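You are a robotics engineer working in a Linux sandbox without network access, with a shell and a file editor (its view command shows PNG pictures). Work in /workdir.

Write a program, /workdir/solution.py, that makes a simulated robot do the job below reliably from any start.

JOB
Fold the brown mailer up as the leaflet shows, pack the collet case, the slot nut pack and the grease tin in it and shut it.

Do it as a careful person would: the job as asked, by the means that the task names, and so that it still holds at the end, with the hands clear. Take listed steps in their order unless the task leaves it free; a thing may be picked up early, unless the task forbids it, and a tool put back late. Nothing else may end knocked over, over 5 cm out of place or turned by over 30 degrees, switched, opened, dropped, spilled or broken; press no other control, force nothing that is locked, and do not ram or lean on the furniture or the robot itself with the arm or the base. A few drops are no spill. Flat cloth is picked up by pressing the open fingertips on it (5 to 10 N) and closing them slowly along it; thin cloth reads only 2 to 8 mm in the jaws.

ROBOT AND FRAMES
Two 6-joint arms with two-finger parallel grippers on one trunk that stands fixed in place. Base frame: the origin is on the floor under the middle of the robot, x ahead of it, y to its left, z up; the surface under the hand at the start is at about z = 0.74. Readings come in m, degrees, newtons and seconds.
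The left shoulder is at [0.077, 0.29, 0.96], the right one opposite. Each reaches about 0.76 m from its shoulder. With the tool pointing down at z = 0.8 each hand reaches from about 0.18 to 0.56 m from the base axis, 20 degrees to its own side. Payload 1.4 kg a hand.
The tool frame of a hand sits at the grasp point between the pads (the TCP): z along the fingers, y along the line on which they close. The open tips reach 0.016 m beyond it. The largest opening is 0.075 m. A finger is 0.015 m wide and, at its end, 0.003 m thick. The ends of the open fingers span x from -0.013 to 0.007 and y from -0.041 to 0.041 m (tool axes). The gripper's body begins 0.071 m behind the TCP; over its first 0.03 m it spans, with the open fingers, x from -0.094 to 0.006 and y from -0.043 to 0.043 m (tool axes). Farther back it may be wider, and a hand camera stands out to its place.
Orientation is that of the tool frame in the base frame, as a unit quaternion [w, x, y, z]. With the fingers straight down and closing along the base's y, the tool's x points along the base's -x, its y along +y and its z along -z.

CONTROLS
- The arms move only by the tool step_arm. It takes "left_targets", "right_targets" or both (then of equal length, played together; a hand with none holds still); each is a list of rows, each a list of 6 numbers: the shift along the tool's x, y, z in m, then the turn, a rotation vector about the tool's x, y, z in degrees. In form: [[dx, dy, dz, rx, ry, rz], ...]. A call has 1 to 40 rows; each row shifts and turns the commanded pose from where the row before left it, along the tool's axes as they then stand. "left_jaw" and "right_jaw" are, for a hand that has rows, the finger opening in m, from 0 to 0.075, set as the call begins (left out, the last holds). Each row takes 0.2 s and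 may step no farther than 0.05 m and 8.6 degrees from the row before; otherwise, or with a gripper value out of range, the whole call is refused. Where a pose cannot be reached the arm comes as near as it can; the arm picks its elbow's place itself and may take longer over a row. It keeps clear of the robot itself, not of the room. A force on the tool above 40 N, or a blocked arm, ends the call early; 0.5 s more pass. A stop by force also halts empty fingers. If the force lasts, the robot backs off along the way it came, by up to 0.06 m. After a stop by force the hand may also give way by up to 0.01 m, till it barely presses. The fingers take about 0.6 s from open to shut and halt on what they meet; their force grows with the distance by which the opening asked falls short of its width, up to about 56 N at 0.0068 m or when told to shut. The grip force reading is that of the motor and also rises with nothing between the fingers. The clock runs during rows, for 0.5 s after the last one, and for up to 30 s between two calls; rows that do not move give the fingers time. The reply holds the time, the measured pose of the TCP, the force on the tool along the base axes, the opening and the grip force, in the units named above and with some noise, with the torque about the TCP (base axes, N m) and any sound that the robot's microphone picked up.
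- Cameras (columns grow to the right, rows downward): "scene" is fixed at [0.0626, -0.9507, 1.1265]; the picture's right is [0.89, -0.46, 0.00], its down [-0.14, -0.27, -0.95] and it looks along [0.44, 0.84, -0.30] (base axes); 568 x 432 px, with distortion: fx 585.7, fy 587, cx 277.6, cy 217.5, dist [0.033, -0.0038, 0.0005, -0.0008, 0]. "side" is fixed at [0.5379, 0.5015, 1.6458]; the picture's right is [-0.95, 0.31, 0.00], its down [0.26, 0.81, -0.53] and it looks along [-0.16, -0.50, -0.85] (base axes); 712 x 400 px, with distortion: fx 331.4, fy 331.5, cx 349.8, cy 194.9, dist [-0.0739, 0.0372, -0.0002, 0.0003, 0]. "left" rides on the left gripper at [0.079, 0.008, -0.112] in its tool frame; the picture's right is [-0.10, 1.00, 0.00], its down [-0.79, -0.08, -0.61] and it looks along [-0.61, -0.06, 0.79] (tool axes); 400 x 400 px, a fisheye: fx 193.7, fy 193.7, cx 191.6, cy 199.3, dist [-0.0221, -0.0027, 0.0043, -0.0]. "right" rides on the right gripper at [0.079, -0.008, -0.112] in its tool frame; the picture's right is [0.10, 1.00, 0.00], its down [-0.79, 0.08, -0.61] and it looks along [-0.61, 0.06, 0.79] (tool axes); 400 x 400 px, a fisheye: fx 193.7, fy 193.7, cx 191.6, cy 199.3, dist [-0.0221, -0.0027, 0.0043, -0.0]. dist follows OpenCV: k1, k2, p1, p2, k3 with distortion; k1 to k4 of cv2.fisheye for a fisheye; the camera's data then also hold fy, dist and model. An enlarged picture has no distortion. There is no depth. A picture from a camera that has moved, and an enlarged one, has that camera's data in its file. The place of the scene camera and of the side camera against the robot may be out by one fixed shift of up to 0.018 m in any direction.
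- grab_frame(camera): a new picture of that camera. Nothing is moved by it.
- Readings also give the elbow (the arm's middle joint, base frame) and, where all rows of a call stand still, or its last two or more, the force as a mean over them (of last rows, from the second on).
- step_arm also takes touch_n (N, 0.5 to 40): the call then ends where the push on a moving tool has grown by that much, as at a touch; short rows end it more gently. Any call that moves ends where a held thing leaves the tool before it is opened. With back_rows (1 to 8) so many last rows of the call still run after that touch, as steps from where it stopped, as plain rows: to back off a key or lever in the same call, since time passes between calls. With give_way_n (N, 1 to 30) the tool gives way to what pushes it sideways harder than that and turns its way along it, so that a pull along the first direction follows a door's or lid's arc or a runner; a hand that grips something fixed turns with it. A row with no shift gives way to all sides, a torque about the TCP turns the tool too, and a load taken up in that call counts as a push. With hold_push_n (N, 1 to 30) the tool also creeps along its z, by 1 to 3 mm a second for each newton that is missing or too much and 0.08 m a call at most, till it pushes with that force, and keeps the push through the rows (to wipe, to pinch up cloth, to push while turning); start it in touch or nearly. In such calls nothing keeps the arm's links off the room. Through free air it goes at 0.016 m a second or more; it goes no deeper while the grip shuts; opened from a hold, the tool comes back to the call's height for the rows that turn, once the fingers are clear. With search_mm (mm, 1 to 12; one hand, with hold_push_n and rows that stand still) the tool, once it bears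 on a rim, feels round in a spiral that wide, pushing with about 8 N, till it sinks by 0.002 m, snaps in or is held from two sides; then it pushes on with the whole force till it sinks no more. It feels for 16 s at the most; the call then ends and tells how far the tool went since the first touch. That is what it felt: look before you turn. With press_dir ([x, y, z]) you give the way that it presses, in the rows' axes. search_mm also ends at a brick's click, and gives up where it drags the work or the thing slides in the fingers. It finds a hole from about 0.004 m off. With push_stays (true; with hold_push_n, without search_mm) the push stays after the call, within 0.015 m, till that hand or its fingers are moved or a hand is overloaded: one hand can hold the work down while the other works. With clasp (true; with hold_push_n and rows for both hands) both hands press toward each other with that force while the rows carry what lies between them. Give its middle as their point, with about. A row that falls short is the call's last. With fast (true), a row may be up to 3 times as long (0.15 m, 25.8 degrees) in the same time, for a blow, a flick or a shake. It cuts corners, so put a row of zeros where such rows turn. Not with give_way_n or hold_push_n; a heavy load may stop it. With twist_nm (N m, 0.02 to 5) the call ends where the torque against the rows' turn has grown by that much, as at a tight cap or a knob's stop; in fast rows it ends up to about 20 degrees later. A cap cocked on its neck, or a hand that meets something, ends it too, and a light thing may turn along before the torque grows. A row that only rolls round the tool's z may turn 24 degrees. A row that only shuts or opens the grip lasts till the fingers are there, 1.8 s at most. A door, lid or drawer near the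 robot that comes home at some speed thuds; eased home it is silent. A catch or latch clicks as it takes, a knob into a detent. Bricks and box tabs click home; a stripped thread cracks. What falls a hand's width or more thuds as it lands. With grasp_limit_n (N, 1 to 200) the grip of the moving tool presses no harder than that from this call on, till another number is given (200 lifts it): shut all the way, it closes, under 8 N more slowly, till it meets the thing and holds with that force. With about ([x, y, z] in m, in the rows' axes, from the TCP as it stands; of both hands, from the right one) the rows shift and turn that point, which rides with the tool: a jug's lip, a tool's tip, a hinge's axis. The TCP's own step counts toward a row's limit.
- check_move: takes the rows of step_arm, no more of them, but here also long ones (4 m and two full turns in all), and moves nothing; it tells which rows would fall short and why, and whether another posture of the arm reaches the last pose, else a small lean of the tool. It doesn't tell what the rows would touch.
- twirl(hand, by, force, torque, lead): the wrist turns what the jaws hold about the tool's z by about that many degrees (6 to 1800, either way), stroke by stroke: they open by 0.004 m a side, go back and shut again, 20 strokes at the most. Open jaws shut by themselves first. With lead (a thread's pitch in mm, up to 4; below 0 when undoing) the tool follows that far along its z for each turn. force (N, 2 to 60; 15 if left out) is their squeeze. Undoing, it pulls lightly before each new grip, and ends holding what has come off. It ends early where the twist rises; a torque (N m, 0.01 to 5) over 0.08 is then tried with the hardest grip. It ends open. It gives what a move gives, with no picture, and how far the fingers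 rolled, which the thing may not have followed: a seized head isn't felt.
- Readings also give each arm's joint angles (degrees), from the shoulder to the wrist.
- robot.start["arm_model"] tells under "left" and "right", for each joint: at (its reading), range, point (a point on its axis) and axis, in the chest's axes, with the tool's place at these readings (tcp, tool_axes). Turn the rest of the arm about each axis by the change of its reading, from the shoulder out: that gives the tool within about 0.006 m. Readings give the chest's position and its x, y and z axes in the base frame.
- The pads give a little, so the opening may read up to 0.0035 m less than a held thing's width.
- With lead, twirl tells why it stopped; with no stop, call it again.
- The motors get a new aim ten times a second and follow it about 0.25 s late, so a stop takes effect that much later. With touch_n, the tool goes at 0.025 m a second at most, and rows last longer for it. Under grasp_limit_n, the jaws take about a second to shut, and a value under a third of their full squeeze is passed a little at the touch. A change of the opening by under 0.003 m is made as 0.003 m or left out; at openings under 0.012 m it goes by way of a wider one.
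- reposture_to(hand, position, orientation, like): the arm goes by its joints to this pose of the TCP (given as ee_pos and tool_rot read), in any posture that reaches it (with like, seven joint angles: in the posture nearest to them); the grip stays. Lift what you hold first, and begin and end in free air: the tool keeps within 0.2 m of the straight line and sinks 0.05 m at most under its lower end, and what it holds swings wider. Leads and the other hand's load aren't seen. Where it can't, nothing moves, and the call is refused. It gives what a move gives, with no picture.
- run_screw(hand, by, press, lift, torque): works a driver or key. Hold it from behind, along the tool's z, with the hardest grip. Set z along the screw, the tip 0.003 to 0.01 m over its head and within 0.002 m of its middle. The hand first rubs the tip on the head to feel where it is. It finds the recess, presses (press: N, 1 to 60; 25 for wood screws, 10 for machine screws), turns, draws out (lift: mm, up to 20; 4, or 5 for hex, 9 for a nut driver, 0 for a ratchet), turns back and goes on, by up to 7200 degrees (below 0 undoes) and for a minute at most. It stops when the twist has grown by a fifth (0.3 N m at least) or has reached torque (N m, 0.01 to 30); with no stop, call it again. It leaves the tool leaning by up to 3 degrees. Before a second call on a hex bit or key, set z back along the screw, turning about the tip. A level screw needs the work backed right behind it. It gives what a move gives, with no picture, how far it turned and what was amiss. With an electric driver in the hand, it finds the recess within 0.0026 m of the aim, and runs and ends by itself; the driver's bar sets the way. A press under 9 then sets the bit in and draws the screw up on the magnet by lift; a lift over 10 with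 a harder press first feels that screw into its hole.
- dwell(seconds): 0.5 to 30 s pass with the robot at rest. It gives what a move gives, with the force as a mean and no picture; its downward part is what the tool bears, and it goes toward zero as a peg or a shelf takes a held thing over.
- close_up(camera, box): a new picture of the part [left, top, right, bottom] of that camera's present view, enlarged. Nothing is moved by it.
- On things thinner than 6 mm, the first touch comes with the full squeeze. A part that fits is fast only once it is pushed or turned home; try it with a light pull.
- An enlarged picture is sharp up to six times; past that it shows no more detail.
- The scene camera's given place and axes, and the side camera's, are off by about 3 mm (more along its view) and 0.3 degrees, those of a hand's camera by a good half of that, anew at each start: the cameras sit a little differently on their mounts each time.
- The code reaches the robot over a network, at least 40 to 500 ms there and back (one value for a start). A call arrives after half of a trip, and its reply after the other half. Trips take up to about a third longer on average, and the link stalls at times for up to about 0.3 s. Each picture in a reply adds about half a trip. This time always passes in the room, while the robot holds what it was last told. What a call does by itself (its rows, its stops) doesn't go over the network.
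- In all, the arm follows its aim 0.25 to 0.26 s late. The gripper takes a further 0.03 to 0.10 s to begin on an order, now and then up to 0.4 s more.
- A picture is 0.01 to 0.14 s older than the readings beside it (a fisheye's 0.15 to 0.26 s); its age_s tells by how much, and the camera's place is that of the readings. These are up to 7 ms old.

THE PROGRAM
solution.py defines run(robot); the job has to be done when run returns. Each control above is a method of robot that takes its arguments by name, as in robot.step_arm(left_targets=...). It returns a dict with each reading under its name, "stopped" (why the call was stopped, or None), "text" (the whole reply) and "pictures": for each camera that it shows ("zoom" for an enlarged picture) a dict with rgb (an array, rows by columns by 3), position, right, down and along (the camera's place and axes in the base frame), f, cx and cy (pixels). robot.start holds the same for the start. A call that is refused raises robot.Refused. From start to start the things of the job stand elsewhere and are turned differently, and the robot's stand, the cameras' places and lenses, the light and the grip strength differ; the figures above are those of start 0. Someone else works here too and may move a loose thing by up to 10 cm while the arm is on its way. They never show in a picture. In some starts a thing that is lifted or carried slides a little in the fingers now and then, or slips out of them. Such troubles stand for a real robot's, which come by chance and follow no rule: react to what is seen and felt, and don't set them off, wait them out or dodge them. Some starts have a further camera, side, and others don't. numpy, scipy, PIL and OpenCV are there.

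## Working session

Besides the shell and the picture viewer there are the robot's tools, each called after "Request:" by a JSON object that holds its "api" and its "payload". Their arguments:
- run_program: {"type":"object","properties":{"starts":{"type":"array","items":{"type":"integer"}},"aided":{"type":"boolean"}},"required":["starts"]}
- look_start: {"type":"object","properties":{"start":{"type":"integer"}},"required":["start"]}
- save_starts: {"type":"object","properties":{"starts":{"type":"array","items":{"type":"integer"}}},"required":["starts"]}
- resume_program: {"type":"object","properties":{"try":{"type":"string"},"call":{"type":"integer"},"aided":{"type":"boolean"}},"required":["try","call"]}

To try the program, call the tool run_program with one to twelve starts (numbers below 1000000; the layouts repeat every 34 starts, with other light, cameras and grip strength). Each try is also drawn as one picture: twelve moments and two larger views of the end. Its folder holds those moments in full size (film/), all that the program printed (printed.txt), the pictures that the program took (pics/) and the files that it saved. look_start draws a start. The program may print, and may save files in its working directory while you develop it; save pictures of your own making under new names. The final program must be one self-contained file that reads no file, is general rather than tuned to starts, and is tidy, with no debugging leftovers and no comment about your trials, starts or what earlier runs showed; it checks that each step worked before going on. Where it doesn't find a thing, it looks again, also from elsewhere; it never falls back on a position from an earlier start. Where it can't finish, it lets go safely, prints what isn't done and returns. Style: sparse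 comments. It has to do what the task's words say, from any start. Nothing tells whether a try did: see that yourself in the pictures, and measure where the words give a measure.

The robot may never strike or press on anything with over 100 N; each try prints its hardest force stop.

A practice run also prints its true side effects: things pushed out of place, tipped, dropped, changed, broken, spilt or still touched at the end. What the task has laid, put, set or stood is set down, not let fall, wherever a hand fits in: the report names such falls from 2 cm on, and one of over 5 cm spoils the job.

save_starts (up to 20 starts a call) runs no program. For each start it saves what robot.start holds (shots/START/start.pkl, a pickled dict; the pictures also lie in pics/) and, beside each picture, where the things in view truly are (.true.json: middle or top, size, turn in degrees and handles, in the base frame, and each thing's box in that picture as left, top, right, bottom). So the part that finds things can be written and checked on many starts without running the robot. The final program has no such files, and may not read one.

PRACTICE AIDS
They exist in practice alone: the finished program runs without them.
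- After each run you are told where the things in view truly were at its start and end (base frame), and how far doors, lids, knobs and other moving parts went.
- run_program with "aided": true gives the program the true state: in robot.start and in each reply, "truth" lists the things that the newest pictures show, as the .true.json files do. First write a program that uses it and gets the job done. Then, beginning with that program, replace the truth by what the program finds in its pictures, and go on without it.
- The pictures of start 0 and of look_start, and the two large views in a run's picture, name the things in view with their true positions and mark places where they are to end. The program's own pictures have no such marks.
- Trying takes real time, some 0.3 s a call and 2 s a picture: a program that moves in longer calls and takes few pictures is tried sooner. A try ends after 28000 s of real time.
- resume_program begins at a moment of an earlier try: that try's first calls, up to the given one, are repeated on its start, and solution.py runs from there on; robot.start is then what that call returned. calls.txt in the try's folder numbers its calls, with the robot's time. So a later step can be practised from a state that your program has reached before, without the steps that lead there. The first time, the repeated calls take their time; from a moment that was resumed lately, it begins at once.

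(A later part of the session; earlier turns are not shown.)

```bash
cd /workdir; cat src/e_job.py src/f_move.py
```

```text
# ---------------------------------------------------------------- the job: where things are, and looking at them
# Poses near the mailer are written for the left hand in the mailer's frame and mirrored for the right.
CORNER = A([6, 0, 16.])
ALONG = A([1, 0, 0.])
MIDDLE = A([0, 45, 0.])
END = {LEFT: 'L', RIGHT: 'R'}
SIGHTS = ((180, 30, -90, 380), (-90, 25, -90, 360), (225, 45, 300, 340), (170, 55, 250, 330), (180, 50, 180, 330),
          (150, 40, 170, 330), (200, 12, 200, 290), (-90, 35, 180, 340), (-20, 20, -90, 280), (200, 25, 320, 300))


def flat(x, y, yaw):
    return np.r_[x, y, yaw, np.zeros(len(CREASES))]


class Job:
    def __init__(self, robot):
        self.rig = Rig(robot)
        self.arms = self.left, self.right = self.rig.arms
        self.views = [View(arm, robot.start['pictures'][arm.name]) for arm in self.arms]
        self.things = [Thing('collet case', 'blue', (64, 42, 20), (49, -3), -10), Thing('slot nut pack', 'white', (56, 38, 22), (-51, -5), 10),
                       Thing('grease tin', 'red', (44, 44, 19), (-2, -12), 0)]
        self.bench, self.stations, self.slips = None, (), []
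        self.locate(flat(380, 0, -90))

    def locate(self, state):
        self.state, self.centre, self.axes = np.r_[state[:2], wrap(state[2]), state[3:]], A([*state[:2], 0]), Rz(state[2])
        self.angles = dict(zip(CREASES, state[3:]))
        points = rims(state)[0]
        self.raised = points[points[:, 2] > 10]

    def other(self, arm):
        return self.right if arm is self.left else self.left

    def at(self, arm, place, R, at=TIP, push=NO_FORCE):
        axes, hand = self.axes * [arm.side, 1, 1], A([1, arm.side, 1])
        return Pose(self.centre + axes @ place, axes @ R * hand, at * hand, axes @ push)

    def local(self, arm, at=TIP):
        return (arm.point(at * A([1, arm.side, 1])) - self.centre) @ self.axes * [arm.side, 1, 1]

    def on_panel(self, arm, name, angles, place, R, at=TIP, push=NO_FORCE, upright=False):
        """A pose given in the flat frame of a panel; an upright hand does not turn with the panel."""
        turn, shift = panel_frames(angles)[name]
        return self.at(arm, turn @ place + shift, R if upright else turn @ R, at, turn @ push)

    def shift(self, arm, *steps, **options):
        """Let off any push, then move the hand on by these steps without turning it."""
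        p, R = arm.pose(arm.goal)
        places = p + R @ TIP + np.cumsum([(0, 0, 0), *steps], 0) * [arm.side, 1, 1] @ self.axes.T
        if arm.push.any():
            with suppress(Trouble):
                self.rig.move(arm, Pose(places[0], R), rest=0)
        self.rig.move(arm, *(Pose(place, R) for place in places[1:]), **options)

    def gaps(self, arm, q, jaw=75, floor=-20, things=()):
        """Least distances of the hand from the room, the robot's mounting plate, the floor, raised panels and things."""
        centres, radii = hull(arm.side, q, jaw)
        x, _, z = centres.T
        # The robot keeps its gripper's body well off the plate; its wrist may pass over it.
        plate = np.hypot(np.maximum(x - 150, 0), np.maximum(abs(z - 130) - 35, 0)) + np.r_[11 * [0], -44, 4 * [999]]
        points = np.vstack([self.raised, *(thing.points() for thing in things), UP * 9999])
        loose = np.linalg.norm(centres[:, None] - points, axis=2).min(1)
        return (A([self.bench.room(centres), plate, z - floor, loose]) - radii).min(1)

    def ease(self, arm, pose, **more):
        """How freely the arm takes a pose: its room in mm, or twice its leeway in degrees if that is less."""
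        q = inverse(arm.side, *pose.tool())
        q = q - arm.fix[:6]
        return 2 * leeway(q) if leeway(q) < 0 else min(2 * leeway(q), *self.gaps(arm, q + arm.fix[:6], **more))

    def rest(self, arm):
        return Pose((300, 330 * arm.side, 205), lean(180, 0, 180))

    def travel(self, goals, jaws=None, rest=1):
        """Swing through free air, by way of higher or nearer poses where the direct way is not free."""
        def lack(arm, *poses):
            joints = [arm.goal + arm.fix[:6], *(inverse(arm.side, *pose.tool()) for pose in poses)]
            gaps = A([self.gaps(arm, q, floor=25) for a, b in zip(joints, joints[1:]) for q in np.linspace(a, b, 11)])
            return max(0, *np.minimum(gaps[[0, -1]].min(0) - 3, 20) - gaps.min(0), *(-leeway(q) - 4 for q in joints[1:-1]))

        for arm, goal in goals.items():
            p, R = arm.pose(arm.goal)
            up, back = (Pose(p + step, R, np.zeros(3)) for step in (UP * 50, UP * 50 - ALONG * 70))
            over, short = (Pose(goal.place + step, goal.R, goal.at) for step in (UP * 50, UP * 50 - ALONG * 70))
            ways = sorted((first + middle + last for middle in ((), (self.rest(arm),)) for last in ((), (over,), (short,))
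                           for first in ((), (up,), (back,))), key=len)
            way = next((way for way in ways if not lack(arm, *way, goal)), None)
            for pose in min(ways, key=lambda way: lack(arm, *way, goal)) if way is None else way:
                self.rig.swing({arm: pose})
        self.rig.swing(goals, jaws, rest)

    def withdraw(self):
        self.travel({arm: self.rest(arm) for arm in self.arms}, {arm: 75 for arm in self.arms})

    def look(self, arm):
        return View(arm, self.rig.call('grab_frame', camera=arm.name)['pictures'][arm.name])

    def sight(self, arm, target, toward, tilt, camera, distance):
        """A pose from which the hand's camera sees the target above its fingers."""
        R = Rz(-90) * [arm.side, 1, 1] @ lean(toward, tilt, camera) * [1, arm.side, 1]
        return Pose(target, R, arm.mount[0] + A([-.39, 0, .92]) * distance)

    def tour(self, arm):
        """Views of the flat mailer from as many postures of one arm as the room allows."""
        target, views = np.clip(self.centre + self.axes @ MIDDLE, (330, -50, 0), (430, 120, 0)), []
        for sight in SIGHTS:
            poses = (self.sight(arm, target + step, *sight) for step in ((0, 0, 0), (-40, 0, 0), (40, 0, 0), (0, 60, 0), (-40, 60, 0), (-80, 30, 0)))
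            pose = next((pose for pose in poses if self.ease(arm, pose, floor=40) > 18 and self.clear_of_leaflet(arm, pose)), None)
            if pose:
                with suppress(Trouble):
                    self.travel({arm: pose}, rest=2)
                    arm.learn_lag()
                    views.append(self.look(arm))
        self.travel({arm: self.rest(arm)})
        return views

    def look_from_both_sides(self, nearer=0):
        middle, poses = np.clip(self.centre + self.axes @ MIDDLE, (370, -60, 0), (450, 140, 0)), {}
        for arm in self.arms:
            R = askew(90 * arm.side, 30, 180, 8)
            choice = [Pose(middle + (x - nearer, arm.side * 205, 190), R) for x in (25, 0, -25, -50, -75, -100)]
            poses[arm] = max(choice, key=lambda pose: min(self.ease(arm, pose), 20))
        self.travel(poses, {arm: 75 for arm in poses}, rest=2)
        return [self.look(arm) for arm in poses]

    def survey(self):
        """Find the bench and the mailer, and calibrate both arms on the flat mailer."""
        self.bench = Bench(self.views)
        for tries_left in (2, 1, 0):
            self.locate(find_flat_mailer(self.views))
            self.withdraw()
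            self.views += self.tour(self.left) + self.tour(self.right) + self.look_from_both_sides()
            state = self.state.copy()
            good = calibrate(self.views, state)
            tell(self, f'good {[int(view in good) for view in self.views]}')
            # The last look of the left hand agrees only if the mailer has lain still all along.
            if min(sum(view.arm is arm for view in good) for arm in self.arms) > 3 and (self.views[-2] in good or not tries_left):
                self.locate(state)
                self.bench = Bench(self.views)
                return
            for arm in self.arms:
                arm.fix = np.zeros(18)
            self.views = self.look_from_both_sides(40)
        raise Trouble('the flat mailer is not seen well enough to calibrate the arms')

    def clear_of_leaflet(self, arm, pose):
        centres, radii = hull(arm.side, inverse(arm.side, *pose.tool()), 75)
        return (self.bench.room(centres) - radii).min() > 50

    def inspect(self, changed=None):
        """Look from both sides and fit the mailer; `changed` gives the expected angle and its spread for creases just worked."""
        before, guess, spread = self.state, self.state.copy(), np.r_[8, 8, 4, np.full(len(CREASES), 2.)]
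        for name, (angle, doubt) in (changed or {}).items():
            guess[3 + CREASES.index(name)], spread[3 + CREASES.index(name)] = angle, doubt
        self.locate(guess)
        for nearer in (0, 50, 25):
            try:
                self.views = self.look_from_both_sides(nearer)
            except Trouble as trouble:
                print(f'looking at the mailer: {trouble}')
                self.back_off()
                continue
            for start, doubt in self.hunches(guess, spread):
                state, wrong = fit_mailer(self.views, start, doubt, np.r_[start[:3], before[3:]])
                tell(self, f'fit {wrong:.3f}') if wrong > .008 else 0
                if wrong < .015:
                    return self.locate(state)
        self.locate(before)
        raise Trouble('the mailer does not look as it should')

    def hunches(self, guess, spread):
        """Where to start fitting the mailer, and how freely: as expected first, then ever farther afield."""
        yield guess, spread
        if abs(guess[3:]).max() < 30:
            yield np.r_[find_flat_mailer(self.views)[:3], guess[3:]], np.maximum(spread, 4)
        yield guess, np.r_[48, 48, 24, spread[3:]]
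        yield guess, np.r_[24, 24, 12, np.where(spread[3:] > 0, np.maximum(2 * spread[3:], 12), 0)]

    def back_off(self):
        """Let go and draw both hands out of the work."""
        for arm in sorted(self.arms, key=lambda arm: np.linalg.norm(arm.push)):
            arm.goal, arm.push = arm.q, NO_FORCE
            if arm.point()[2] < 170 or self.gaps(arm, arm.q).min() < 10:
                with suppress(Trouble):
                    self.rig.send({arm: [arm.row(arm.q)] * 4}, {arm: arm.width + 16})
                place, R = arm.point(), arm.pose()[1]
                back, out = -45 * R[:, 2], A([0, 50 * arm.side, 0])
                ways = [[Pose(place + step, R), Pose(place + step + UP * 60, R)] for step in (back, back / 2 + UP * 20, out + UP * 20, out + 30 * ALONG)]
                with suppress(Trouble):
                    self.rig.move(arm, *max(ways, key=lambda way: min(self.ease(arm, way[1]), self.ease(arm, way[0]) + 20, 15)), speed=60)
            arm.adrift = True

    def attempt(self, what, step, expected, done, tries=3, needed=True):
        """Do a step and look at the mailer, again if need be, until the step's result shows."""
        for _ in range(tries):
            if done():
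                return
            try:
                step()
            except Trouble as trouble:
                print(f'{what}: {trouble}')
                self.back_off()
            self.inspect(expected)
        if needed and not done():
            raise Trouble(f'{what} failed')


# ---------------------------------------------------------------- making room and bringing the mailer round
DIP = 26
BITE = 11
# Places on the flat mailer's edge that a fingertip can push, with the edge's outward direction.
EDGES = [(s * u, v, 90 - s * (90 - normal)) for s in (1, -1) for u, v, normal in (
    (204.2, 0, 0), (140, 76, 0), (140, -76, 0), (125.8, 171, 0), (128, 95.5, 60), (128, -95.5, -60), (104, 196.7, 70),
    (50, -106.6, -90), (40, 257.3, 90))]
# Where the fingers come low while folding.
LANES = [(s * u, v) for s in (1, -1) for u, v in ((235, -25), (235, 35), (170, -75), (170, 60), (160, 170), (0, 260), (110, 260))]


def clasps():
    """Pairs of edge places that face each other, with the direction from the first to the second and the edges' own."""
    for *a, out_a in EDGES:
        for *b, out_b in EDGES:
            way = np.degrees(np.arctan2(b[1] - a[1], b[0] - a[0]))
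            skews = wrap(A([out_a + 180, out_b]) - way)
            if abs(skews).max() < 24 and a != b:
                yield A([(*a, 0), (*b, 0)]), way, skews


def distance_to(states, spots):
    """For each cell of the table, how far it is from the mailer in these states and from fingers at these spots."""
    free = np.ones(GRID.shape[:2], 'u1')
    for state in states:
        for outline in np.split(rims(state)[0], CUTS):
            cv2.fillPoly(free, [cells(outline)[:, ::-1].copy()], 0)
    for spot in spots:
        cv2.circle(free, cells(spot)[::-1].tolist(), 35 // CELL, 0, -1)
    return cv2.distanceTransform(free, cv2.DIST_L2, 5) * CELL


class Station:
    """Where the mailer may lie for a step: ranges of x and y, and spheres round it (u, v, z, radius) that must clear the room."""

    def __init__(self, bench, xs, ys, outposts, wish):
        self.bench, self.outposts = bench, A(outposts, float)
        self.xs, self.ys = np.maximum(xs, bench.near + 85), np.minimum(ys, bench.left - 250)
        places = [A([x, y, -90]) for x in np.linspace(*self.xs, 5) for y in np.linspace(*self.ys, 12)]
        self.goal = max(places, key=lambda place: self.room(place) - np.linalg.norm((place[:2] - wish[:2]) * (.3, .06)))

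    def room(self, state):
        centres = self.outposts[:, :3] @ Rz(state[2]).T + (*state[:2], 0)
        return min((self.bench.room(centres) - self.outposts[:, 3]).min(), 22)

    def suits(self, state):
        x, y, yaw = state[:3]
        return (self.xs[0] - 5 < x < self.xs[1] + 9 and self.ys[0] - 18 < y < self.ys[1] + 10 and abs(yaw + 90) < 4.5
                and self.room(state) > self.room(self.goal) - 9)


class Mover(Job):
    def find(self, thing, arm=None):
        """Make sure where a thing lies: from where the arm stands, else in the last views, else by looking around."""
        def seen(views):
            return thing.refine(views, allowed, thing.place) or thing.refine(views, allowed, thing.search(views, allowed))

        allowed = self.bench.on_table(GRID) & (self.bench.off_leaflet(GRID) > 5)
        if seen([self.look(arm)] if arm else self.views):
            return
        targets = [(x, y, 0) for y in (-250, 300, 0, -450) for x in (400, 520)]
        for target in targets if thing.place is None else [thing.place, *targets]:
            hand = self.left if target[1] > self.centre[1] else self.right
            poses = [self.sight(hand, target, *sight) for sight in SIGHTS]
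            pose = max(poses, key=lambda pose: min(self.ease(hand, pose, floor=60), 25))
            if self.ease(hand, pose, floor=60) > 10:
                self.travel({self.other(hand): self.rest(self.other(hand))})
                self.travel({hand: pose}, rest=2)
                if seen([self.look(hand)]):
                    return
        raise Trouble(f'the {thing.name} is not to be found')
< truncated lines 281-285 >
...[1]) * dip / DIP, 0, BITE - thing.size[2]])
        return Pose(place + UP * height, R, at, -push * UP)

    def grasp_ease(self, arm, thing, place, heading, dip):
        others = [other for other in self.things if other is not thing and other.place is not None]
        low = self.ease(arm, self.grasp(thing, place, heading, dip), jaw=thing.size[1] + 22, things=others)
        return low if low < 0 else min(low, self.ease(arm, self.grasp(thing, place, heading, dip, 60)))

    def best_grasp(self, thing, dips):
        """The arm, heading and dip that take a thing most freely, and how freely."""
        headings = range(60, 301, 20) if thing.round else (thing.yaw % 360, (thing.yaw + 180) % 360)
        options = [(arm, heading, dip) for arm in self.arms for heading in headings for dip in dips]
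        ease, _, best = max((min(self.grasp_ease(arm, thing, thing.place, heading, dip), 22) - abs(dip - DIP) / 12 - abs(heading - 180) / 90
                             + arm.side * (thing.place[1] - 30) / 80, -k, (arm, heading, dip)) for k, (arm, heading, dip) in enumerate(options))
        return best, self.grasp_ease(best[0], thing, thing.place, *best[1:])

    def holds(self, arm, thing):
        return thing.size[1] - 2.7 < arm.width < thing.size[1] + 3

    def carry(self, arm, thing, *waypoints, **options):
        if self.holds(arm, thing):
            self.rig.move(arm, *waypoints, **options)
        if not self.holds(arm, thing):
            raise Trouble(f'the {thing.name} is not in the hand')

    def pick_up(self, thing, dips, height):
        """Look at a thing from close by, take it and lift it; returns arm, heading and dip, or None if no grasp is free."""
        least = 3
        for _ in range(8):
            (arm, heading, dip), ease = self.best_grasp(thing, dips)
            if ease < least:
                return None
            place, yaw = thing.place, thing.yaw
            self.travel({self.other(arm): self.rest(self.other(arm))})
            with suppress(Trouble):
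                self.travel({arm: self.grasp(thing, place, heading, dip, 60)}, {arm: thing.size[1] + 22}, rest=2)
            self.find(thing, arm)
            turn = 0 if thing.round else wrap(2 * (thing.yaw - yaw)) / 2
            if np.linalg.norm(thing.place - place) > 15 or abs(turn) > 15:
                continue
            place, heading = thing.place, heading + turn
            try:
                self.rig.move(arm, self.grasp(thing, place, heading, dip, 28), speed=60, rest=0)
                self.rig.settle(arm)
                self.rig.move(arm, self.grasp(thing, place, heading, dip), speed=30)
                self.rig.grip(arm, thing.size[1] - 4.5, 5)
                self.carry(arm, thing, self.grasp(thing, place, heading, dip, height), speed=60)
                return arm, heading, dip
            except Trouble as trouble:
                print(f'picking up the {thing.name}: {trouble}')
                if 'reach' in str(trouble):
                    least = min(ease + 4, 22)
            if self.holds(arm, thing):
                self.put_down(arm, thing, dip)
            else:
                self.back_off()
            self.find(thing, arm)
        raise Trouble(f'the {thing.name} cannot be picked up')

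    def put_down(self, arm, thing, dip):
        """Lower a thing to the table where it is, if the hand still has it, and lift the hand."""
        at, (p, R) = self.grasp(thing, UP, 0, dip).at, arm.pose(arm.goal)
        thing.place, thing.yaw = (p + R @ at) * (1, 1, 0), np.degrees(np.arctan2(R[1, 0], R[0, 0]))
        if self.holds(arm, thing):
            low = Pose(thing.place, R, at)
            with suppress(Trouble):
                self.rig.move(arm, low, Pose(thing.place, R, at, -3 * UP), speed=25)
            self.rig.move(arm, low, jaw=thing.size[1] + 16, rest=3)
        self.rig.move(arm, Pose(thing.place + UP * 60, R, at), speed=60, rest=2)

    def park(self, thing, now, later):
        """Set a thing down where it is out of the way now and, if it can be, later as well."""
        held = self.pick_up(thing, (DIP, 38, 12, 0, -15, -25), 40)
        if not held:
            raise Trouble(f'the {thing.name} is out of reach')
        arm, heading, dip = held
        start, apart = thing.place, np.full(now.shape, 130.)
        for other in self.things:
            if other is not thing and other.place is not None:
                apart = np.minimum(apart, np.linalg.norm(GRID - other.place, axis=2))
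        merit = np.minimum(later, 75) + apart / 3 - np.linalg.norm(GRID - start, axis=2) / 25 + np.minimum(self.bench.room(GRID), 130) / 6
        merit[(now < thing.radius + 18) | (apart < 85) | ~self.bench.on_table(GRID, thing.radius + 15)] = -np.inf
        spots, merit = GRID[::4, ::4].reshape(-1, 3), merit[::4, ::4].ravel()
        order = np.argsort(-merit)[:np.isfinite(merit).sum()]
        choices = ((spot, turn, bow) for spot in spots[order] for turn in (180, 180 - 35 * arm.side, 180 - 70 * arm.side, 180 + 35 * arm.side)
                   if min(self.grasp_ease(arm, thing, spot, turn, d) for d in (dip, DIP)) > 14 for bow in (0, 50, 100))
        for spot, turn, bow in choices:
            way = [self.grasp(thing, start + (spot - start) * s - ALONG * bow * sin(180 * s ** .6), heading + (turn - heading) * s, dip, 40)
                   for s in np.linspace(0, 1, 10)[1:]]
            if min(self.ease(arm, pose, jaw=thing.size[1]) for pose in way) > 2 and self.bench.room(A([pose.place for pose in way])).min() > thing.radius:
                break
        else:
            spot, turn, way = start, heading, [self.grasp(thing, start, heading, dip, 40)]
        with suppress(Trouble):
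            self.carry(arm, thing, *way, self.grasp(thing, spot, turn, dip, 12), speed=90, rest=0)
        self.put_down(arm, thing, dip)
        self.find(thing, arm)
        if spot is start:
            raise Trouble(f'there is no room to put the {thing.name} aside')

    def clear(self, now, later):
        """Move aside whatever lies in the area needed now; True if anything had to be moved."""
        moved = False
        for _ in range(8):
            blocking = [thing for thing in self.things if now[tuple(cells(thing.place))] < thing.radius + 6]
            if not blocking:
                return moved
            self.park(max(blocking, key=lambda thing: self.best_grasp(thing, (DIP, 12))[1]), now, later)
            moved = True
        raise Trouble('the things cannot be got out of the way')

    def span(self):
        """Jaw opening for sliding the mailer: narrower once the lid stands, to keep the hands off its wings."""
        return 44 if self.angles['back'] > 30 else 75

    def pad(self, arm, clasp, state, dip, gap=0, height=0, down=0., squeeze=0., pull=NO_FORCE):
        """The outer finger's pad against the flat mailer's edge."""
        (spots, way, skews), axes, k = clasp, Rz(state[2]), self.arms.index(arm)
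        R = Rz(skews[k]) @ askew(way + 90 + 90 * arm.side, np.degrees(9.2 / self.span()), way - 90, dip)
        inward = arm.side * unit(spots[1] - spots[0])
        place = (*state[:2], height) + axes @ (spots[k] - inward * gap) - ALONG * max(height - 10, 0) / 3
        return Pose(place, axes @ R, fingertip(R, -inward, self.span()), axes @ inward * squeeze + pull - down * UP)

    def stroke(self, clasp, path):
        """How far along a path this clasp can take the mailer, and each hand's dip."""
        def reach(arm, dip):
            for k, state in enumerate(path):
                pose = self.pad(arm, clasp, state, dip, 8)
                if abs(wrap(state[2] + clasp[1] + 90)) > 48 or not self.bench.on_table(pose.place, 12) or self.ease(arm, pose) < 9:
                    return k
            return len(path)

        best = [max((reach(arm, dip), -dip) for dip in (3, 14, 26)) for arm in self.arms]
        return min(best)[0] - 1, [-dip for _, dip in best]

    def routes(self, goal):
        """Ways to the goal on which the mailer clears the leaflet and the wall, the shortest first."""
        def middle(state):
            return A([*(state[:2] + (Rz(state[2]) @ MIDDLE)[:2]), state[2]])

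        def room(path):
            return min(self.bench.room(outline @ Rz(yaw).T + (x, y, 0)).min() for x, y, yaw in path)

        outline, start, end = rims(flat(0, 0, 0))[0][::4], middle(self.state), middle(goal)
        end[2] = start[2] + wrap(end[2] - start[2])
        turns = [start[:2], end[:2], *((x, end[1] + y) for x in np.minimum((400, 440), self.bench.wall - 238) for y in (-40, 0, 40, 80, 120))]
        ways = [[start, end], *([start, (*turn, start[2]), (*turn, end[2]), end] for turn in turns)]
        ways += [[start, (*turn, (start[2] + end[2]) / 2), end] for turn in turns[2:]]
        paths = []
        for way in map(A, ways):
            path = [start]
            for a, b in zip(way, way[1:]):
                path += list(np.linspace(a, b, 1 + int(np.ceil(np.linalg.norm((b - a) / (25, 25, 7)))))[1:])
            paths.append(A([(*(point[:2] - (Rz(point[2]) @ MIDDLE)[:2]), point[2]) for point in path]))
        least = min(room(paths[0][[0, -1]]) - 2, 10)
        return sorted((path for path in paths if room(path) > least), key=len)

    def plan(self, goal):
        """The strokes that bring the mailer to its goal: each a clasp, the dips and a path."""
        plans = []
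        for path in self.routes(goal):
            strokes = []
            while len(path) > 1:
                _, (steps, dips), clasp = max(((found[0] - abs(clasp[2]).max() / 10 - 5 * self.slips.count(clasp[0].tolist()) + 3 * (found[0] == len(path) - 1), found, clasp) for clasp in clasps()
                                               for found in [self.stroke(clasp, path)]), key=lambda choice: (choice[1][0] > 0, choice[0]))
                if steps < 1:
                    break
                strokes.append((clasp, dips, path[:steps + 1]))
                path = path[steps:]
            else:
                plans.append(strokes)
                if len(strokes) == 1 or len(plans) == 3:
                    break
        if not plans:
            raise Trouble('the mailer cannot be brought within reach')
        return min(plans, key=len)

    def drag(self, clasp, dips, path):
        """Clasp the flat mailer between two finger pads and slide it along a path."""
        def hands(state, *how, pulls=(NO_FORCE, NO_FORCE)):
            return {arm: self.pad(arm, clasp, state, dip, *how, pull=pull) for arm, dip, pull in zip(self.arms, dips, pulls)}

        def through(*stages, **options):
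            return self.rig.lines({arm: [stage[arm] for stage in stages] for arm in self.arms}, **options)

        here, end = path[0], path[-1]
        self.travel(hands(here, 9, 45), {arm: self.span() for arm in self.arms})
        through(hands(here, 9, 10), rest=0)
        through(hands(here, 9, 0), hands(here, 9, 0, 3), speed=25)
        through(hands(here, 0, 0, 3, 2), hands(here, 0, 0, 2, 6), speed=25)
        for k, (a, b) in enumerate(zip(path, path[1:])):
            tips = [arm.point(pose.at) for arm, pose in hands(a).items()]
            tell(self, f'span {np.linalg.norm(tips[1] - tips[0]) - np.linalg.norm(clasp[0][1] - clasp[0][0]):.0f} z {tips[0][2]:.1f} {tips[1][2]:.1f}') if k < 2 else 0
            if np.linalg.norm(tips[1] - tips[0]) < np.linalg.norm(clasp[0][1] - clasp[0][0]) - 32:
                raise Trouble('a finger slips off the edge')
            steps = (*(b - a)[:2], 0) + clasp[0] @ (Rz(b[2]) - Rz(a[2])).T
            through(hands(b, 0, 0, 1, 6, pulls=[.8 * step / (np.linalg.norm(step) + 2) for step in steps]), speed=60, rest=0)
            self.locate(np.r_[b, self.state[3:]])
        through(hands(end, 0, 0, .8, 5), hands(end, 0, 2, 0, 1), hands(end, 10, 4), hands(end, 14, 45), speed=50)

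    def choose_stations(self):
        """Where the mailer is to lie while its long walls are raised, for its ears and sides, and for packing."""
        first = Station(self.bench, (376, 388), (20, 75), ((126, 202, 86, 22), (235, 60, 20, 10), (140, 105, 0, 5), (77, 257, 0, 0)), (384, 35))
        second = Station(self.bench, (362, 386), (20, 135), ((274, 85, 58, 22), (335, 22, 42, 22), (356, 35, 179, 52), (374, 15, 171, 52)), first.goal)
        third = Station(self.bench, (390, 394), (20, 70), ((228, 23, 72, 22), (283, 73, 176, 26), (308, 23, 212, 52)), (392, 35))
        self.stations = first, second, third

    def square_up(self, station):
        """Slide the mailer, one or both long walls raised, by the ends of its flat sides."""
        def slide():
            count = 2 + int(np.linalg.norm((self.state[:3] - station.goal) / (25, 25, 7)))
            self.drag((A([(-204.2, 0, 0), (204.2, 0, 0)]), 0, (0, 0)), (3, 3), np.linspace(self.state[:3], station.goal, count))

        if all(abs(self.angles['outer' + end]) + abs(self.angles['top' + end] + self.angles['inner' + end]) < 7 for end in 'LR'):
            self.attempt('squaring the mailer up', slide, {wall: (self.angles[wall], 4) for wall in ('back', 'front')},
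                         lambda: station.suits(self.state), 2, needed=False)

    def make_way(self):
        """Put aside what is in the way, or else slide the mailer on by one stroke; True once all is in place."""
        goal, second = (station.goal for station in self.stations[:2])
        lanes = [(x, y, 0) + Rz(yaw) @ (u, v, 0) for x, y, yaw in (goal, second) for u, v in LANES]
        for thing in self.things:
            self.find(thing)
        if self.stations[0].suits(self.state):
            self.work_area = distance_to([self.state, flat(*second)], lanes)
            return not self.clear(self.work_area, self.work_area)
        strokes = self.plan(goal)
        areas = [([flat(*state) for state in path], [self.pad(arm, clasp, state, 0, 8).place for state in path for arm in self.arms])
                 for clasp, _, path in strokes]
        later = distance_to(sum((area[0] for area in areas), [flat(*second)]), sum((area[1] for area in areas), lanes))
        if not self.clear(distance_to(*areas[0]), later):
            self.aimed = strokes[0]
            self.drag(*strokes[0])

    def arrange(self):
        """Bring the mailer before the robot with its lid away from it, and put the things out of the way."""
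        self.choose_stations()
        troubles = 0
        for _ in range(24):
            self.aimed = None
            try:
                if self.make_way():
                    return
            except Trouble as trouble:
                print(f'bringing the mailer into place: {trouble}')
                self.back_off()
                troubles += 1
                if troubles > 8:
                    break
            self.inspect()
            if self.aimed and (abs(wrap(self.state[:3] - self.aimed[2][-1])) > (20, 20, 8)).any():
                self.slips.append(self.aimed[0][0].tolist())
        raise Trouble('the mailer cannot be brought into place')
```

```bash
cd /workdir; cat src/g_fold.py
```

```text
# ---------------------------------------------------------------- folding
# Card springs back, so walls and ears are bent to their stop at 140 degrees and held there for a while.
# Front wall, its ear, skew of the fingers, push, downward push.
FRONT_ROLL = ((0, 35, 6, 0, 0), (40, 34, 22, 0, 0), (70, 26, 42, 0, 0), (100, 6, 56, 0, 0), (120, 0, 58, 0, 0), (143, -6, 57, 0, 3))
# Back wall, lid, its wing, skew of the fingers, push, downward push.
BACK_ROLL = ((0, 0, 33, 20, 0, 0), (25, 3, 25, 5, 2, 0), (60, 4, 15, -15, 2, 0), (84, 4, 5, -23, 1.5, 0), (84, 4, 5, -23, 1, 3.5))
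BACK_OVER = ((100, 4, 0, -27, 1, 4), (115, 2, -3, -27, 0, 4), (128, 3, -5, -27, 0, 4), (141, 4, -5, -27, 0, 5))
# Outer wall, wall top, inner wall, tilt and dip of the hand, jaw, push, reach along the inner wall, inward pull.
SIDE_SWEEP = ((8, 0, 0, 54, 9, 0, 0, 33, 0), (25, 5, 5, 54, 12, 0, .5, 33, 0), (45, 10, 6, 48, 22, 0, 1, 33, 0),
              (70, 16, 8, 33, 32, 12, 1, 33, 0), (90, 20, 10, 20, 36, 26, 1.5, 33, 0), (90, 38, 17, 12, 38, 50, 3, 20, 0))
SIDE_CREASE = ((90, 66, 17, 8, 38, 60, 4.5, 17, 1.4), (90, 82, 22, 4, 38, 60, 6, 18, 1.8), (90, 80, 20, 4, 38, 60, 3, 18, 1.8))
SIDE_ROLL = ((90, 86, 42, 0, 38, 60, 3.5, 34, 1.5), (90, 88, 58, 0, 36, 56, 3, 42, 1))
SIDE = 'outer', 'top', 'inner'


def partway(stages, angle):
    """The stage at which the first column has this angle, and the stages that follow it."""
    return A([np.interp(angle, A(stages)[:, 0], column) for column in A(stages).T]), [stage for stage in stages if stage[0] > angle + 5]


class Folder(Mover):
    def hold(self, arm, u, v, R, force=14, over=45):
        """Press the card to the table with shut fingertips."""
        def pose(height, push=0):
            return self.at(arm, (u, v, height), R, CORNER, -push * UP)

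        self.travel({arm: pose(over)}, {arm: 0})
        self.rig.move(arm, pose(14), rest=0)
        self.rig.move(arm, pose(3), pose(3, 3), pose(3, force), speed=25)
        tell(self, f'hold {u} {v} {force}', arm, CORNER)

    def hold_base(self, arm):
        self.hold(arm, -24, 3, lean(188, 44, 183), 11, 85)

    def leave_base(self, arm):
        self.shift(arm, (0, 0, 40), (-60, 0, 50), (-90, 0, 10), rest=0)

    def prise(self, arm, edge, length, turn, dip, angle, moment=110, press=6, jaw=75, give=12):
        """Lift a flat flap by friction, one pad pushing on its free edge while the other finger just clears the card."""
        edge = A([*edge, 0.])
        crease = edge + ALONG * length

        def lying(gap, height=0, inward=0, down=0):
            return self.at(arm, edge - ALONG * gap + UP * height, R, at, ALONG * inward - UP * down)

        def arc(a, radius=length, press=0., torque=0.):
            out, up = UP * sin(a) - ALONG * cos(a), UP * cos(a) + ALONG * sin(a)
            return self.at(arm, crease + out * radius, R, at, torque * up - press * out)

        def lift(angles):
            self.rig.move(arm, *(arc(a, length, press, moment / length * min(1, a / give)) for a in angles), speed=40)
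            along, _, up = self.local(arm, at) - crease
            tell(self, f'prised {np.degrees(np.arctan2(up, -along)):.0f} r{np.hypot(along, up):.0f}/{length}', arm, at)
            return np.degrees(np.arctan2(up, -along)), np.hypot(along, up)

        for clearance in (9.5, 6, 14):
            R = Rz(turn) @ askew(180, np.degrees(clearance / jaw), -90, dip)
            at = fingertip(R, -ALONG, jaw)
            self.travel({arm: lying(12, 35)}, {arm: jaw})
            self.rig.move(arm, lying(12, 10), rest=0)
            self.rig.move(arm, lying(12), lying(11, 0, 0, 3.5), lying(0, 0, 2, 3.5), lying(0, 0, press + 1, 3), speed=25)
            now, radius = lift((8, 16, 24))
            if radius > length - 13:
                break
            self.rig.move(arm, arc(35, radius), lying(12, 35), speed=50)
        else:
            raise Trouble('the finger slips off the edge')
        now, radius = lift(np.arange(32, angle + 1, 8))
        if angle - 16 < now < angle - 3:
            now, radius = lift([2 * angle - now])
        self.rig.move(arm, arc(now - 3), arc(now - 10, length + 16), arc(now - 10, length + 36), speed=40)
        tell(self, 'let go')
        if now > angle + 9:
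            raise Trouble('the finger slips off the edge')

    def fork(self, panel, angles, spot, skew, push=0, down=0):
        """The left jaws on both faces of a flap, the fingers turned by `skew` in its plane."""
        pose = self.on_panel(self.left, panel, angles, (*spot, 0), aim((cos(skew), sin(skew), 0), A([0, -1, 0])), TIP, UP * push)
        pose.push -= UP * down
        return pose

    def wing_fork(self, back, lid, wing, *how):
        return self.fork('wingL', {'back': back, 'lid': lid, 'wingL': wing}, (-102, 160), *how)

    def ear_fork(self, front, ear, skew, *how):
        """The fingers turn about the middle of their pads, 9 mm behind the tips."""
        return self.fork('front earL', {'front': front, 'front earL': ear}, (9 * cos(skew) - 117, 9 * sin(skew) - 80), skew, *how)

    def pinch(self, fork, wall):
        """Slip one finger under a raised flap and shut the other on it."""
        def pose(out, height):
            return Pose(fork.place + self.axes @ (-out, 0, height), fork.R)

        rig, arm = self.rig, self.left
        jaw, height = np.interp(wall, (0, 25), (32, 40)), np.interp(wall, (0, 25), (6.5, 3))
        self.travel({arm: pose(40, 30)}, {arm: jaw})
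        rig.move(arm, pose(40, height + .5), speed=40)
        rig.settle(arm)
        rig.move(arm, pose(0, height), speed=40)
        rig.grip(arm, 0)
        tell(self, 'shut', arm)
        self.still_pinched(arm)

    def still_pinched(self, arm):
        if not 1 < arm.width < 5:
            raise Trouble('the card is not between the fingers')

    def raise_front(self):
        """Take the front wall by its left ear and roll it up."""
        rig, (L, R), front = self.rig, self.arms, max(self.angles['front'], 0)
        start, stages = partway(FRONT_ROLL, front * (front > 6))
        self.hold(R, -30, 15, lean(185, 38, 185), 14)
        if front + self.angles['front earL'] < 20:
            self.prise(L, (-140, -75), 50, 0, 3, 40, 55, 4.5)
        self.pinch(self.ear_fork(*start), front)
        rig.move(L, *(self.ear_fork(*stage) for stage in stages), speed=50)
        tell(self, 'over', L)
        self.still_pinched(L)
        rig.wait(16)
        rig.move(L, self.ear_fork(110, 0, 58, 0, 2), self.ear_fork(86, 0, 58, 0, 2), speed=50)
        tell(self, 'back', L)
        rig.grip(L, 30)
        self.shift(L, (-35, 0, 55))
        self.shift(R, UP * 45, rest=0)
        tell(self, 'out')

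    def raise_back(self):
        """Take the lid by its left wing and roll it up, and the back wall with it."""
        rig, (L, R), back = self.rig, self.arms, max(self.angles['back'], 0)
        start, stages = partway(BACK_ROLL, back * (back > 6))
        if back < 10:
            self.hold(R, -45, 162, lean(232, 36, -80), 12)
            if self.angles['wingL'] < 20:
                self.prise(L, (-125.8, 168), 44, 0, 22, 40)
            self.pinch(self.wing_fork(*BACK_ROLL[0]), 0)
            self.shift(R, UP * 80, rest=0)
        self.hold(R, -50, 0, lean(188, 45, 195), 14, 70)
        if back >= 10:
            self.pinch(self.wing_fork(back, self.angles['lid'], *start[2:4]), back)
        rig.move(L, *(self.wing_fork(*stage) for stage in stages), speed=50)
        tell(self, 'up', L)
        self.still_pinched(L)
        self.shift(R, (0, 0, 30), (-170, -20, 30), rest=0)
        rig.move(L, *(self.wing_fork(*stage) for stage in BACK_OVER), speed=50)
        tell(self, 'over', L)
        self.still_pinched(L)
        rig.wait(14)
        rig.move(L, self.wing_fork(120, 0, -5, -27, 0, 2), self.wing_fork(100, 0, -3, -27, 0, 1), self.wing_fork(88, -2, 0, -27), speed=50)
        rig.grip(L, 30)
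        self.shift(L, (-60, -10, 25))
        tell(self, 'out')

    def fold_ear(self, arm, wall):
        """Push an ear round to its stop with the fingertips, so that it comes to rest near square."""
        s, name = (1 if wall == 'back' else -1), wall + ' earL'

        def pose(a, push=0., beyond=0, lift=0):
            late = np.clip((a - 30) / 50, 0, 1)
            turn, shift = panel_frames({wall: 82 + 8 * late, name: a})[name]
            if s > 0:
                R, at, radius = lean(230 - 10 * late, 50 + 5 * late, 302 + 8 * late), TIP + (1 - late) * A([7, 0, -16]), 49 - 13 * late
            else:
                R, at, radius = lean(185, 45, 190), TIP, 36
            place = turn @ (-90 - radius - beyond, s * (75 - (4 - 2 * s) * late), -2 - 3 * late) + shift + UP * lift
            return self.at(arm, place, R, at, turn @ (push * A([.8 * (1 - late), -.4 * late, 0]) * (s > 0) + push * UP))

        gap = -3 if s > 0 else -20
        self.travel({arm: pose(gap, 0, 30, 60)}, {arm: 0})
        self.rig.move(arm, pose(gap, 0, 30), pose(gap, 0, 8), speed=60)
        self.rig.move(arm, pose(0, .5), pose(30, 1), *(pose(a, 1.5) for a in (60, 90, 115, 142)), speed=45)
        tell(self, 'ear', arm)
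        self.rig.wait(8)
        self.rig.move(arm, pose(130), pose(100), pose(70), pose(60, 0, 40, 20), pose(60, 0, 50, 70), speed=60)
        tell(self, 'out')

    def hook(self, arm, u, v):
        """A fingertip behind the lid's wing."""
        R = lean(195, 66, 195)
        return self.at(arm, (u, v, 114), R, fingertip(R, A([0, 1, 0]), 75) * [0, 1, 1])

    def erect(self):
        """Folding the ears has leant both walls outward: nudge them upright again."""
        (L, R), poke = self.arms, lean(180, 25, 180)

        def stage(u, v, front, height=40):
            return self.hook(L, u, v), self.at(R, (-55, front, height), poke, fingertip(poke, A([0, -1, 0]), 50) * [0, 1, 1])

        behind = np.interp(self.angles['back'], (55, 72), (160, 118))
        self.travel(dict(zip((L, R), stage(-165, behind, -82, 90))), {L: 75, R: 50})
        for stages in ([(-108, behind, -82), (-108, 50, -55)], [(-108, 75, -70), (-108, 100, -82), (-165, 100, -82, 90)]):
            self.rig.lines(dict(zip((L, R), zip(*(stage(*s) for s in stages)))), speed=60)
            tell(self, 'erect')

    def on_side(self, arm, outer, top, inner, R, jaw, push=0., reach=33, lift=0, finger=ALONG):
        """A fingertip on the outer face of a side's inner wall."""
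        return self.on_panel(arm, 'innerL', {'outerL': outer, 'topL': top, 'innerL': inner}, (-153.1 - reach, -3, lift - 3),
                             R, fingertip(R, finger, jaw) * [0, 1, 1], UP * push, True)

    def side_angles(self, arm):
        """How far a side's outer wall is raised, and how far its inner wall is bent against that."""
        outer, top, inner = (self.angles[name + END[arm.side]] for name in SIDE)
        return A([outer, top + inner])

    def lift_side(self, arm):
        """Get one finger under a flat side and crease it up far enough for the shut fingers."""
        def scoop(outer, reach, lift=0, push=0):
            top = max(outer / 10, bent * (outer > 10))
            return self.on_side(arm, outer, top, outer / 10, Rz(24) @ askew(180, 52, -90, 8), 32, push, reach, lift, -ALONG)

        raised, bent = self.side_angles(arm)
        if raised + bent < 14:
            self.prise(arm, (-204.2, 0), 54, 10, 8, 56, 125, 7, 52, 24)
        self.travel({arm: scoop(0, 72, 35)}, {arm: 32})
        self.rig.move(arm, scoop(0, 68, 14), scoop(0, 64, 6.5), speed=25)
        self.rig.settle(arm)
        self.rig.move(arm, scoop(0, 44, 6.5), scoop(3, 37, 1), speed=30)
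        tip = scoop(0, 0).at * [1, arm.side, 1]
        tell(self, 'under', arm, tip)
        if self.local(arm, tip)[0] < -199:
            raise Trouble('the finger does not get under the side')
        self.rig.move(arm, scoop(20, 35, 0, 1), scoop(40, 35, 0, 1), scoop(60, 35, 0, 1), scoop(40, 35), scoop(20, 37), scoop(10, 70), speed=55)
        tell(self, 'scooped')

    def clamp(self, arm, u, z, down=0, v=3, ahead=0.):
        return self.at(arm, (u, v, z), askew(180, 0, -90, 38), TIP, down * A([0, ahead, -1]))

    def hold_wall(self, arm):
        """Grip a finished side wall and bear down on it; returns the holding pose."""
        hold = self.clamp(arm, -90, 14, 9)
        self.travel({arm: self.clamp(arm, -90, 75)}, {arm: 34})
        self.rig.move(arm, self.clamp(arm, -90, 14), speed=60)
        self.rig.move(arm, self.clamp(arm, -90, 14), jaw=3, rest=4)
        self.rig.move(arm, hold, speed=30)
        tell(self, 'wall held', arm)
        return hold

    def straddle(self, arm):
        """Bear on the card with open fingers, one on either side of a pair of ears; returns the holding pose."""
        poses = [self.clamp(arm, -95, 6, push, 6) for push in (0, 3, 11)]
        self.travel({arm: self.clamp(arm, -95, 75, 0, 6)}, {arm: 44})
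        self.rig.move(arm, self.clamp(arm, -95, 16, 0, 6), speed=60, rest=0)
        self.rig.move(arm, *poses, speed=25)
        tell(self, 'straddle', arm)
        return poses[-1]

    def let_go(self, arm):
        self.shift(arm, UP)
        self.rig.grip(arm, 44, 3)
        self.shift(arm, (0, -9, 75), speed=80)

    def lock_side(self, arm, clicks, hold):
        """Wring a rolled side: each swing of the gripping hand drags the inner wall farther down, till both tabs click."""
        rig, other = self.rig, self.other(arm)

        def pose(tilt, down=0):
            return self.at(arm, (-89, -2, 28), Ry(tilt) @ askew(180, 0, -90, 38), A([0, 0, 7.]), -down * UP)

        def move(goal, speed=30, **options):
            """A stop also takes the push off the holding hand, which must press again."""
            with suppress(Trouble):
                if not other.push.any():
                    rig.move(other, hold, speed=25)
            with suppress(Trouble):
                rig.move(arm, goal, speed=speed, **options)

        move(self.clamp(arm, -80, 18), jaw=32, rest=2)
        for start in 6 * (-24, -8, -8):
            move(pose(start), rest=2)
            move(pose(start, 5), jaw=0, rest=4)
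            tilt = start
            for step in (-16, -8, -3, 2, 7, 11):
                if step >= start and rig.clicks < clicks and arm.width > 7:
                    tilt = step
                    move(pose(tilt, 14), 15)
                    tell(self, f'wring {tilt}', arm)
            missed = arm.width < 7
            move(pose(min(tilt, 8)), rest=2)
            with suppress(Trouble):
                rig.grip(arm, max(arm.width + 20, 30))
            if rig.clicks >= clicks or missed:
                break
        move(self.clamp(arm, -89, 18), jaw=60, rest=2)
        move(self.clamp(arm, -89, 75), 60)

    def catch_side(self, arm):
        """Take up a rolled side that has sprung open: one finger raises its outer wall, the other bends its inner wall down."""
        def pose(u, z, tilt, jaw):
            R = Ry(-tilt) @ askew(180, 0, -90, 34)
            return self.at(arm, (u, 0, z), R, fingertip(R, -ALONG, jaw) * [0, 1, 1])

        self.travel({arm: pose(-165, 70, 35, 70)}, {arm: 70})
        self.rig.move(arm, pose(-160, 36, 35, 70), pose(-97, 36, 35, 70), speed=60)
        tell(self, 'caught')
        for stage in ((-97, 34, 15, 50), (-97, 22, 0, 44)):
            self.rig.move(arm, pose(*stage), jaw=stage[3], speed=40)
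            tell(self, 'caught')

    def sweep_side(self, arm, reached):
        """Sweep a side up with one fingertip and roll its inner wall over the ears."""
        raised, bent = self.side_angles(arm)

        def pose(outer, top, inner, tilt, dip, jaw, push, reach, inward, lift=0):
            R = Rz(np.interp(outer, (25, 70), (24, 0))) @ Ry(-tilt) @ askew(180, 0, -90, dip)
            pose = self.on_side(arm, outer, max(top, (bent - inner) * (outer > 20)), inner, R, jaw, push, reach, lift)
            pose.push += self.axes @ ALONG * arm.side * inward
            return pose

        def through(stages):
            for stage in stages:
                self.rig.move(arm, pose(*stage), jaw=stage[5], speed=50, rest=0)
            tell(self, f'{stage}', arm, pose(*stage).at * [1, arm.side, 1])

        if raised > 25:
            start, stages = partway(SIDE_SWEEP[:-1], raised)
            self.travel({arm: pose(*start[:6], 0, 33, 0, -35)}, {arm: start[5]})
            through([start, *stages, SIDE_SWEEP[-1]])
        else:
            self.lift_side(arm)
            through([(8, 0, 0, 54, 9, 0, 0, 70, 0), *SIDE_SWEEP])
        reached((52, 15), (35, 20), (12, 10))
        for stages in (SIDE_CREASE, SIDE_ROLL):
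            with suppress(Trouble):
                through(stages)

    def roll_side(self, arm, clicks, expected):
        """Roll a side in and lock it while the other hand holds the far end; `expected` follows how far it has got."""
        other, first, end = self.other(arm), arm is self.right, END[arm.side]

        def reached(*angles):
            expected.update(zip((name + end for name in SIDE), angles))

        reached(*((self.angles[name + end], doubt) for name, doubt in zip(SIDE, (10, 12, 2))))
        if first:
            expected.update({'back': (80, 6), 'front': (82, 6)})
            self.square_up(self.stations[1])
            self.keep_upright(75)
        hold = self.straddle(other) if first else self.hold_wall(other)
        if self.side_angles(arm).sum() > 135:
            self.catch_side(arm)
        else:
            self.sweep_side(arm, reached)
        self.lock_side(arm, clicks, hold)
        reached((70, 20), (60, 20), (80, 25))
        if self.rig.clicks >= clicks:
            reached((90, 2), (81, 0), (99, 0))
            expected.update({'back': (87, 4), 'front': (87, 4), 'front ear' + end: (90, 0), 'back ear' + end: (90, 0)})
        self.let_go(other)
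        tell(self, 'out')

    def carry_box(self, goal):
        """Both hands hold the side walls and slide the box."""
        def hands(*places, **options):
            self.rig.lines({arm: [self.clamp(arm, *place) for place in places] for arm in self.arms}, **options)

        self.travel({arm: self.clamp(arm, -90, 75) for arm in self.arms}, {arm: 34 for arm in self.arms})
        hands((-90, 14), speed=60)
        hands((-90, 14), jaws={arm: 4 for arm in self.arms}, rest=4)
        self.locate(np.r_[goal, self.state[3:]])
        hands((-90, 15), speed=30, rest=2)
        hands((-90, 14), jaws={arm: 34 for arm in self.arms}, rest=4)
        hands((-90, 80), speed=60)

    def square_box(self):
        station = self.stations[2]
        self.attempt('squaring the box up', lambda: self.carry_box(station.goal), None, lambda: station.suits(self.state), 2, needed=False)

    def stand(self, least, *names):
        return all(self.angles[name] > least for name in names)

    def keep_upright(self, least):
        self.attempt('setting the walls upright', self.erect, {'back': (81, 6), 'front': (82, 6)},
                     lambda: self.stand(least, 'back', 'front'), 2, needed=False)

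    def fold_front(self):
        self.attempt('raising the front wall', self.raise_front, {'front': (82, 12), 'front earL': (0, 10)}, lambda: self.stand(70, 'front'), 7)

    def fold_back(self):
        def step():
            self.square_up(self.stations[0])
            self.raise_back()

        self.attempt('raising the back wall', step, {'back': (81, 12), 'lid': (0, 6), 'wingL': (0, 10)}, lambda: self.stand(70, 'back'), 7)

    def fold_ears(self):
        def unfolded(arm):
            return [wall for wall in ('back', 'front') if not self.stand(least - 4 * (wall == 'front'), f'{wall} ear{END[arm.side]}')]

        def step(arm):
            self.square_up(self.stations[1])
            self.hold_base(self.other(arm))
            for wall in unfolded(arm):
                self.fold_ear(arm, wall)
            self.leave_base(self.other(arm))

        for least in (75, 75, 70, 65):
            for arm in self.arms:
                expected = {'back': (74, 6), 'front': (77, 6), **{f'{wall} ear{END[arm.side]}': (82, 10) for wall in unfolded(arm)}}
                self.keep_upright(66)
                self.attempt('folding the ears in', lambda: step(arm), expected, lambda: not unfolded(arm), 1, needed=False)
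            self.keep_upright(79)
            if not any(map(unfolded, self.arms)):
                return
        raise Trouble('the ears do not stay folded in')

    def fold_sides(self):
        for arm in (self.right, self.left):
            clicks, expected = self.rig.clicks + 2, {}
            self.attempt('rolling a side wall in', lambda: self.roll_side(arm, clicks, expected), expected, lambda: self.rig.clicks >= clicks, 7)
        self.square_box()
```

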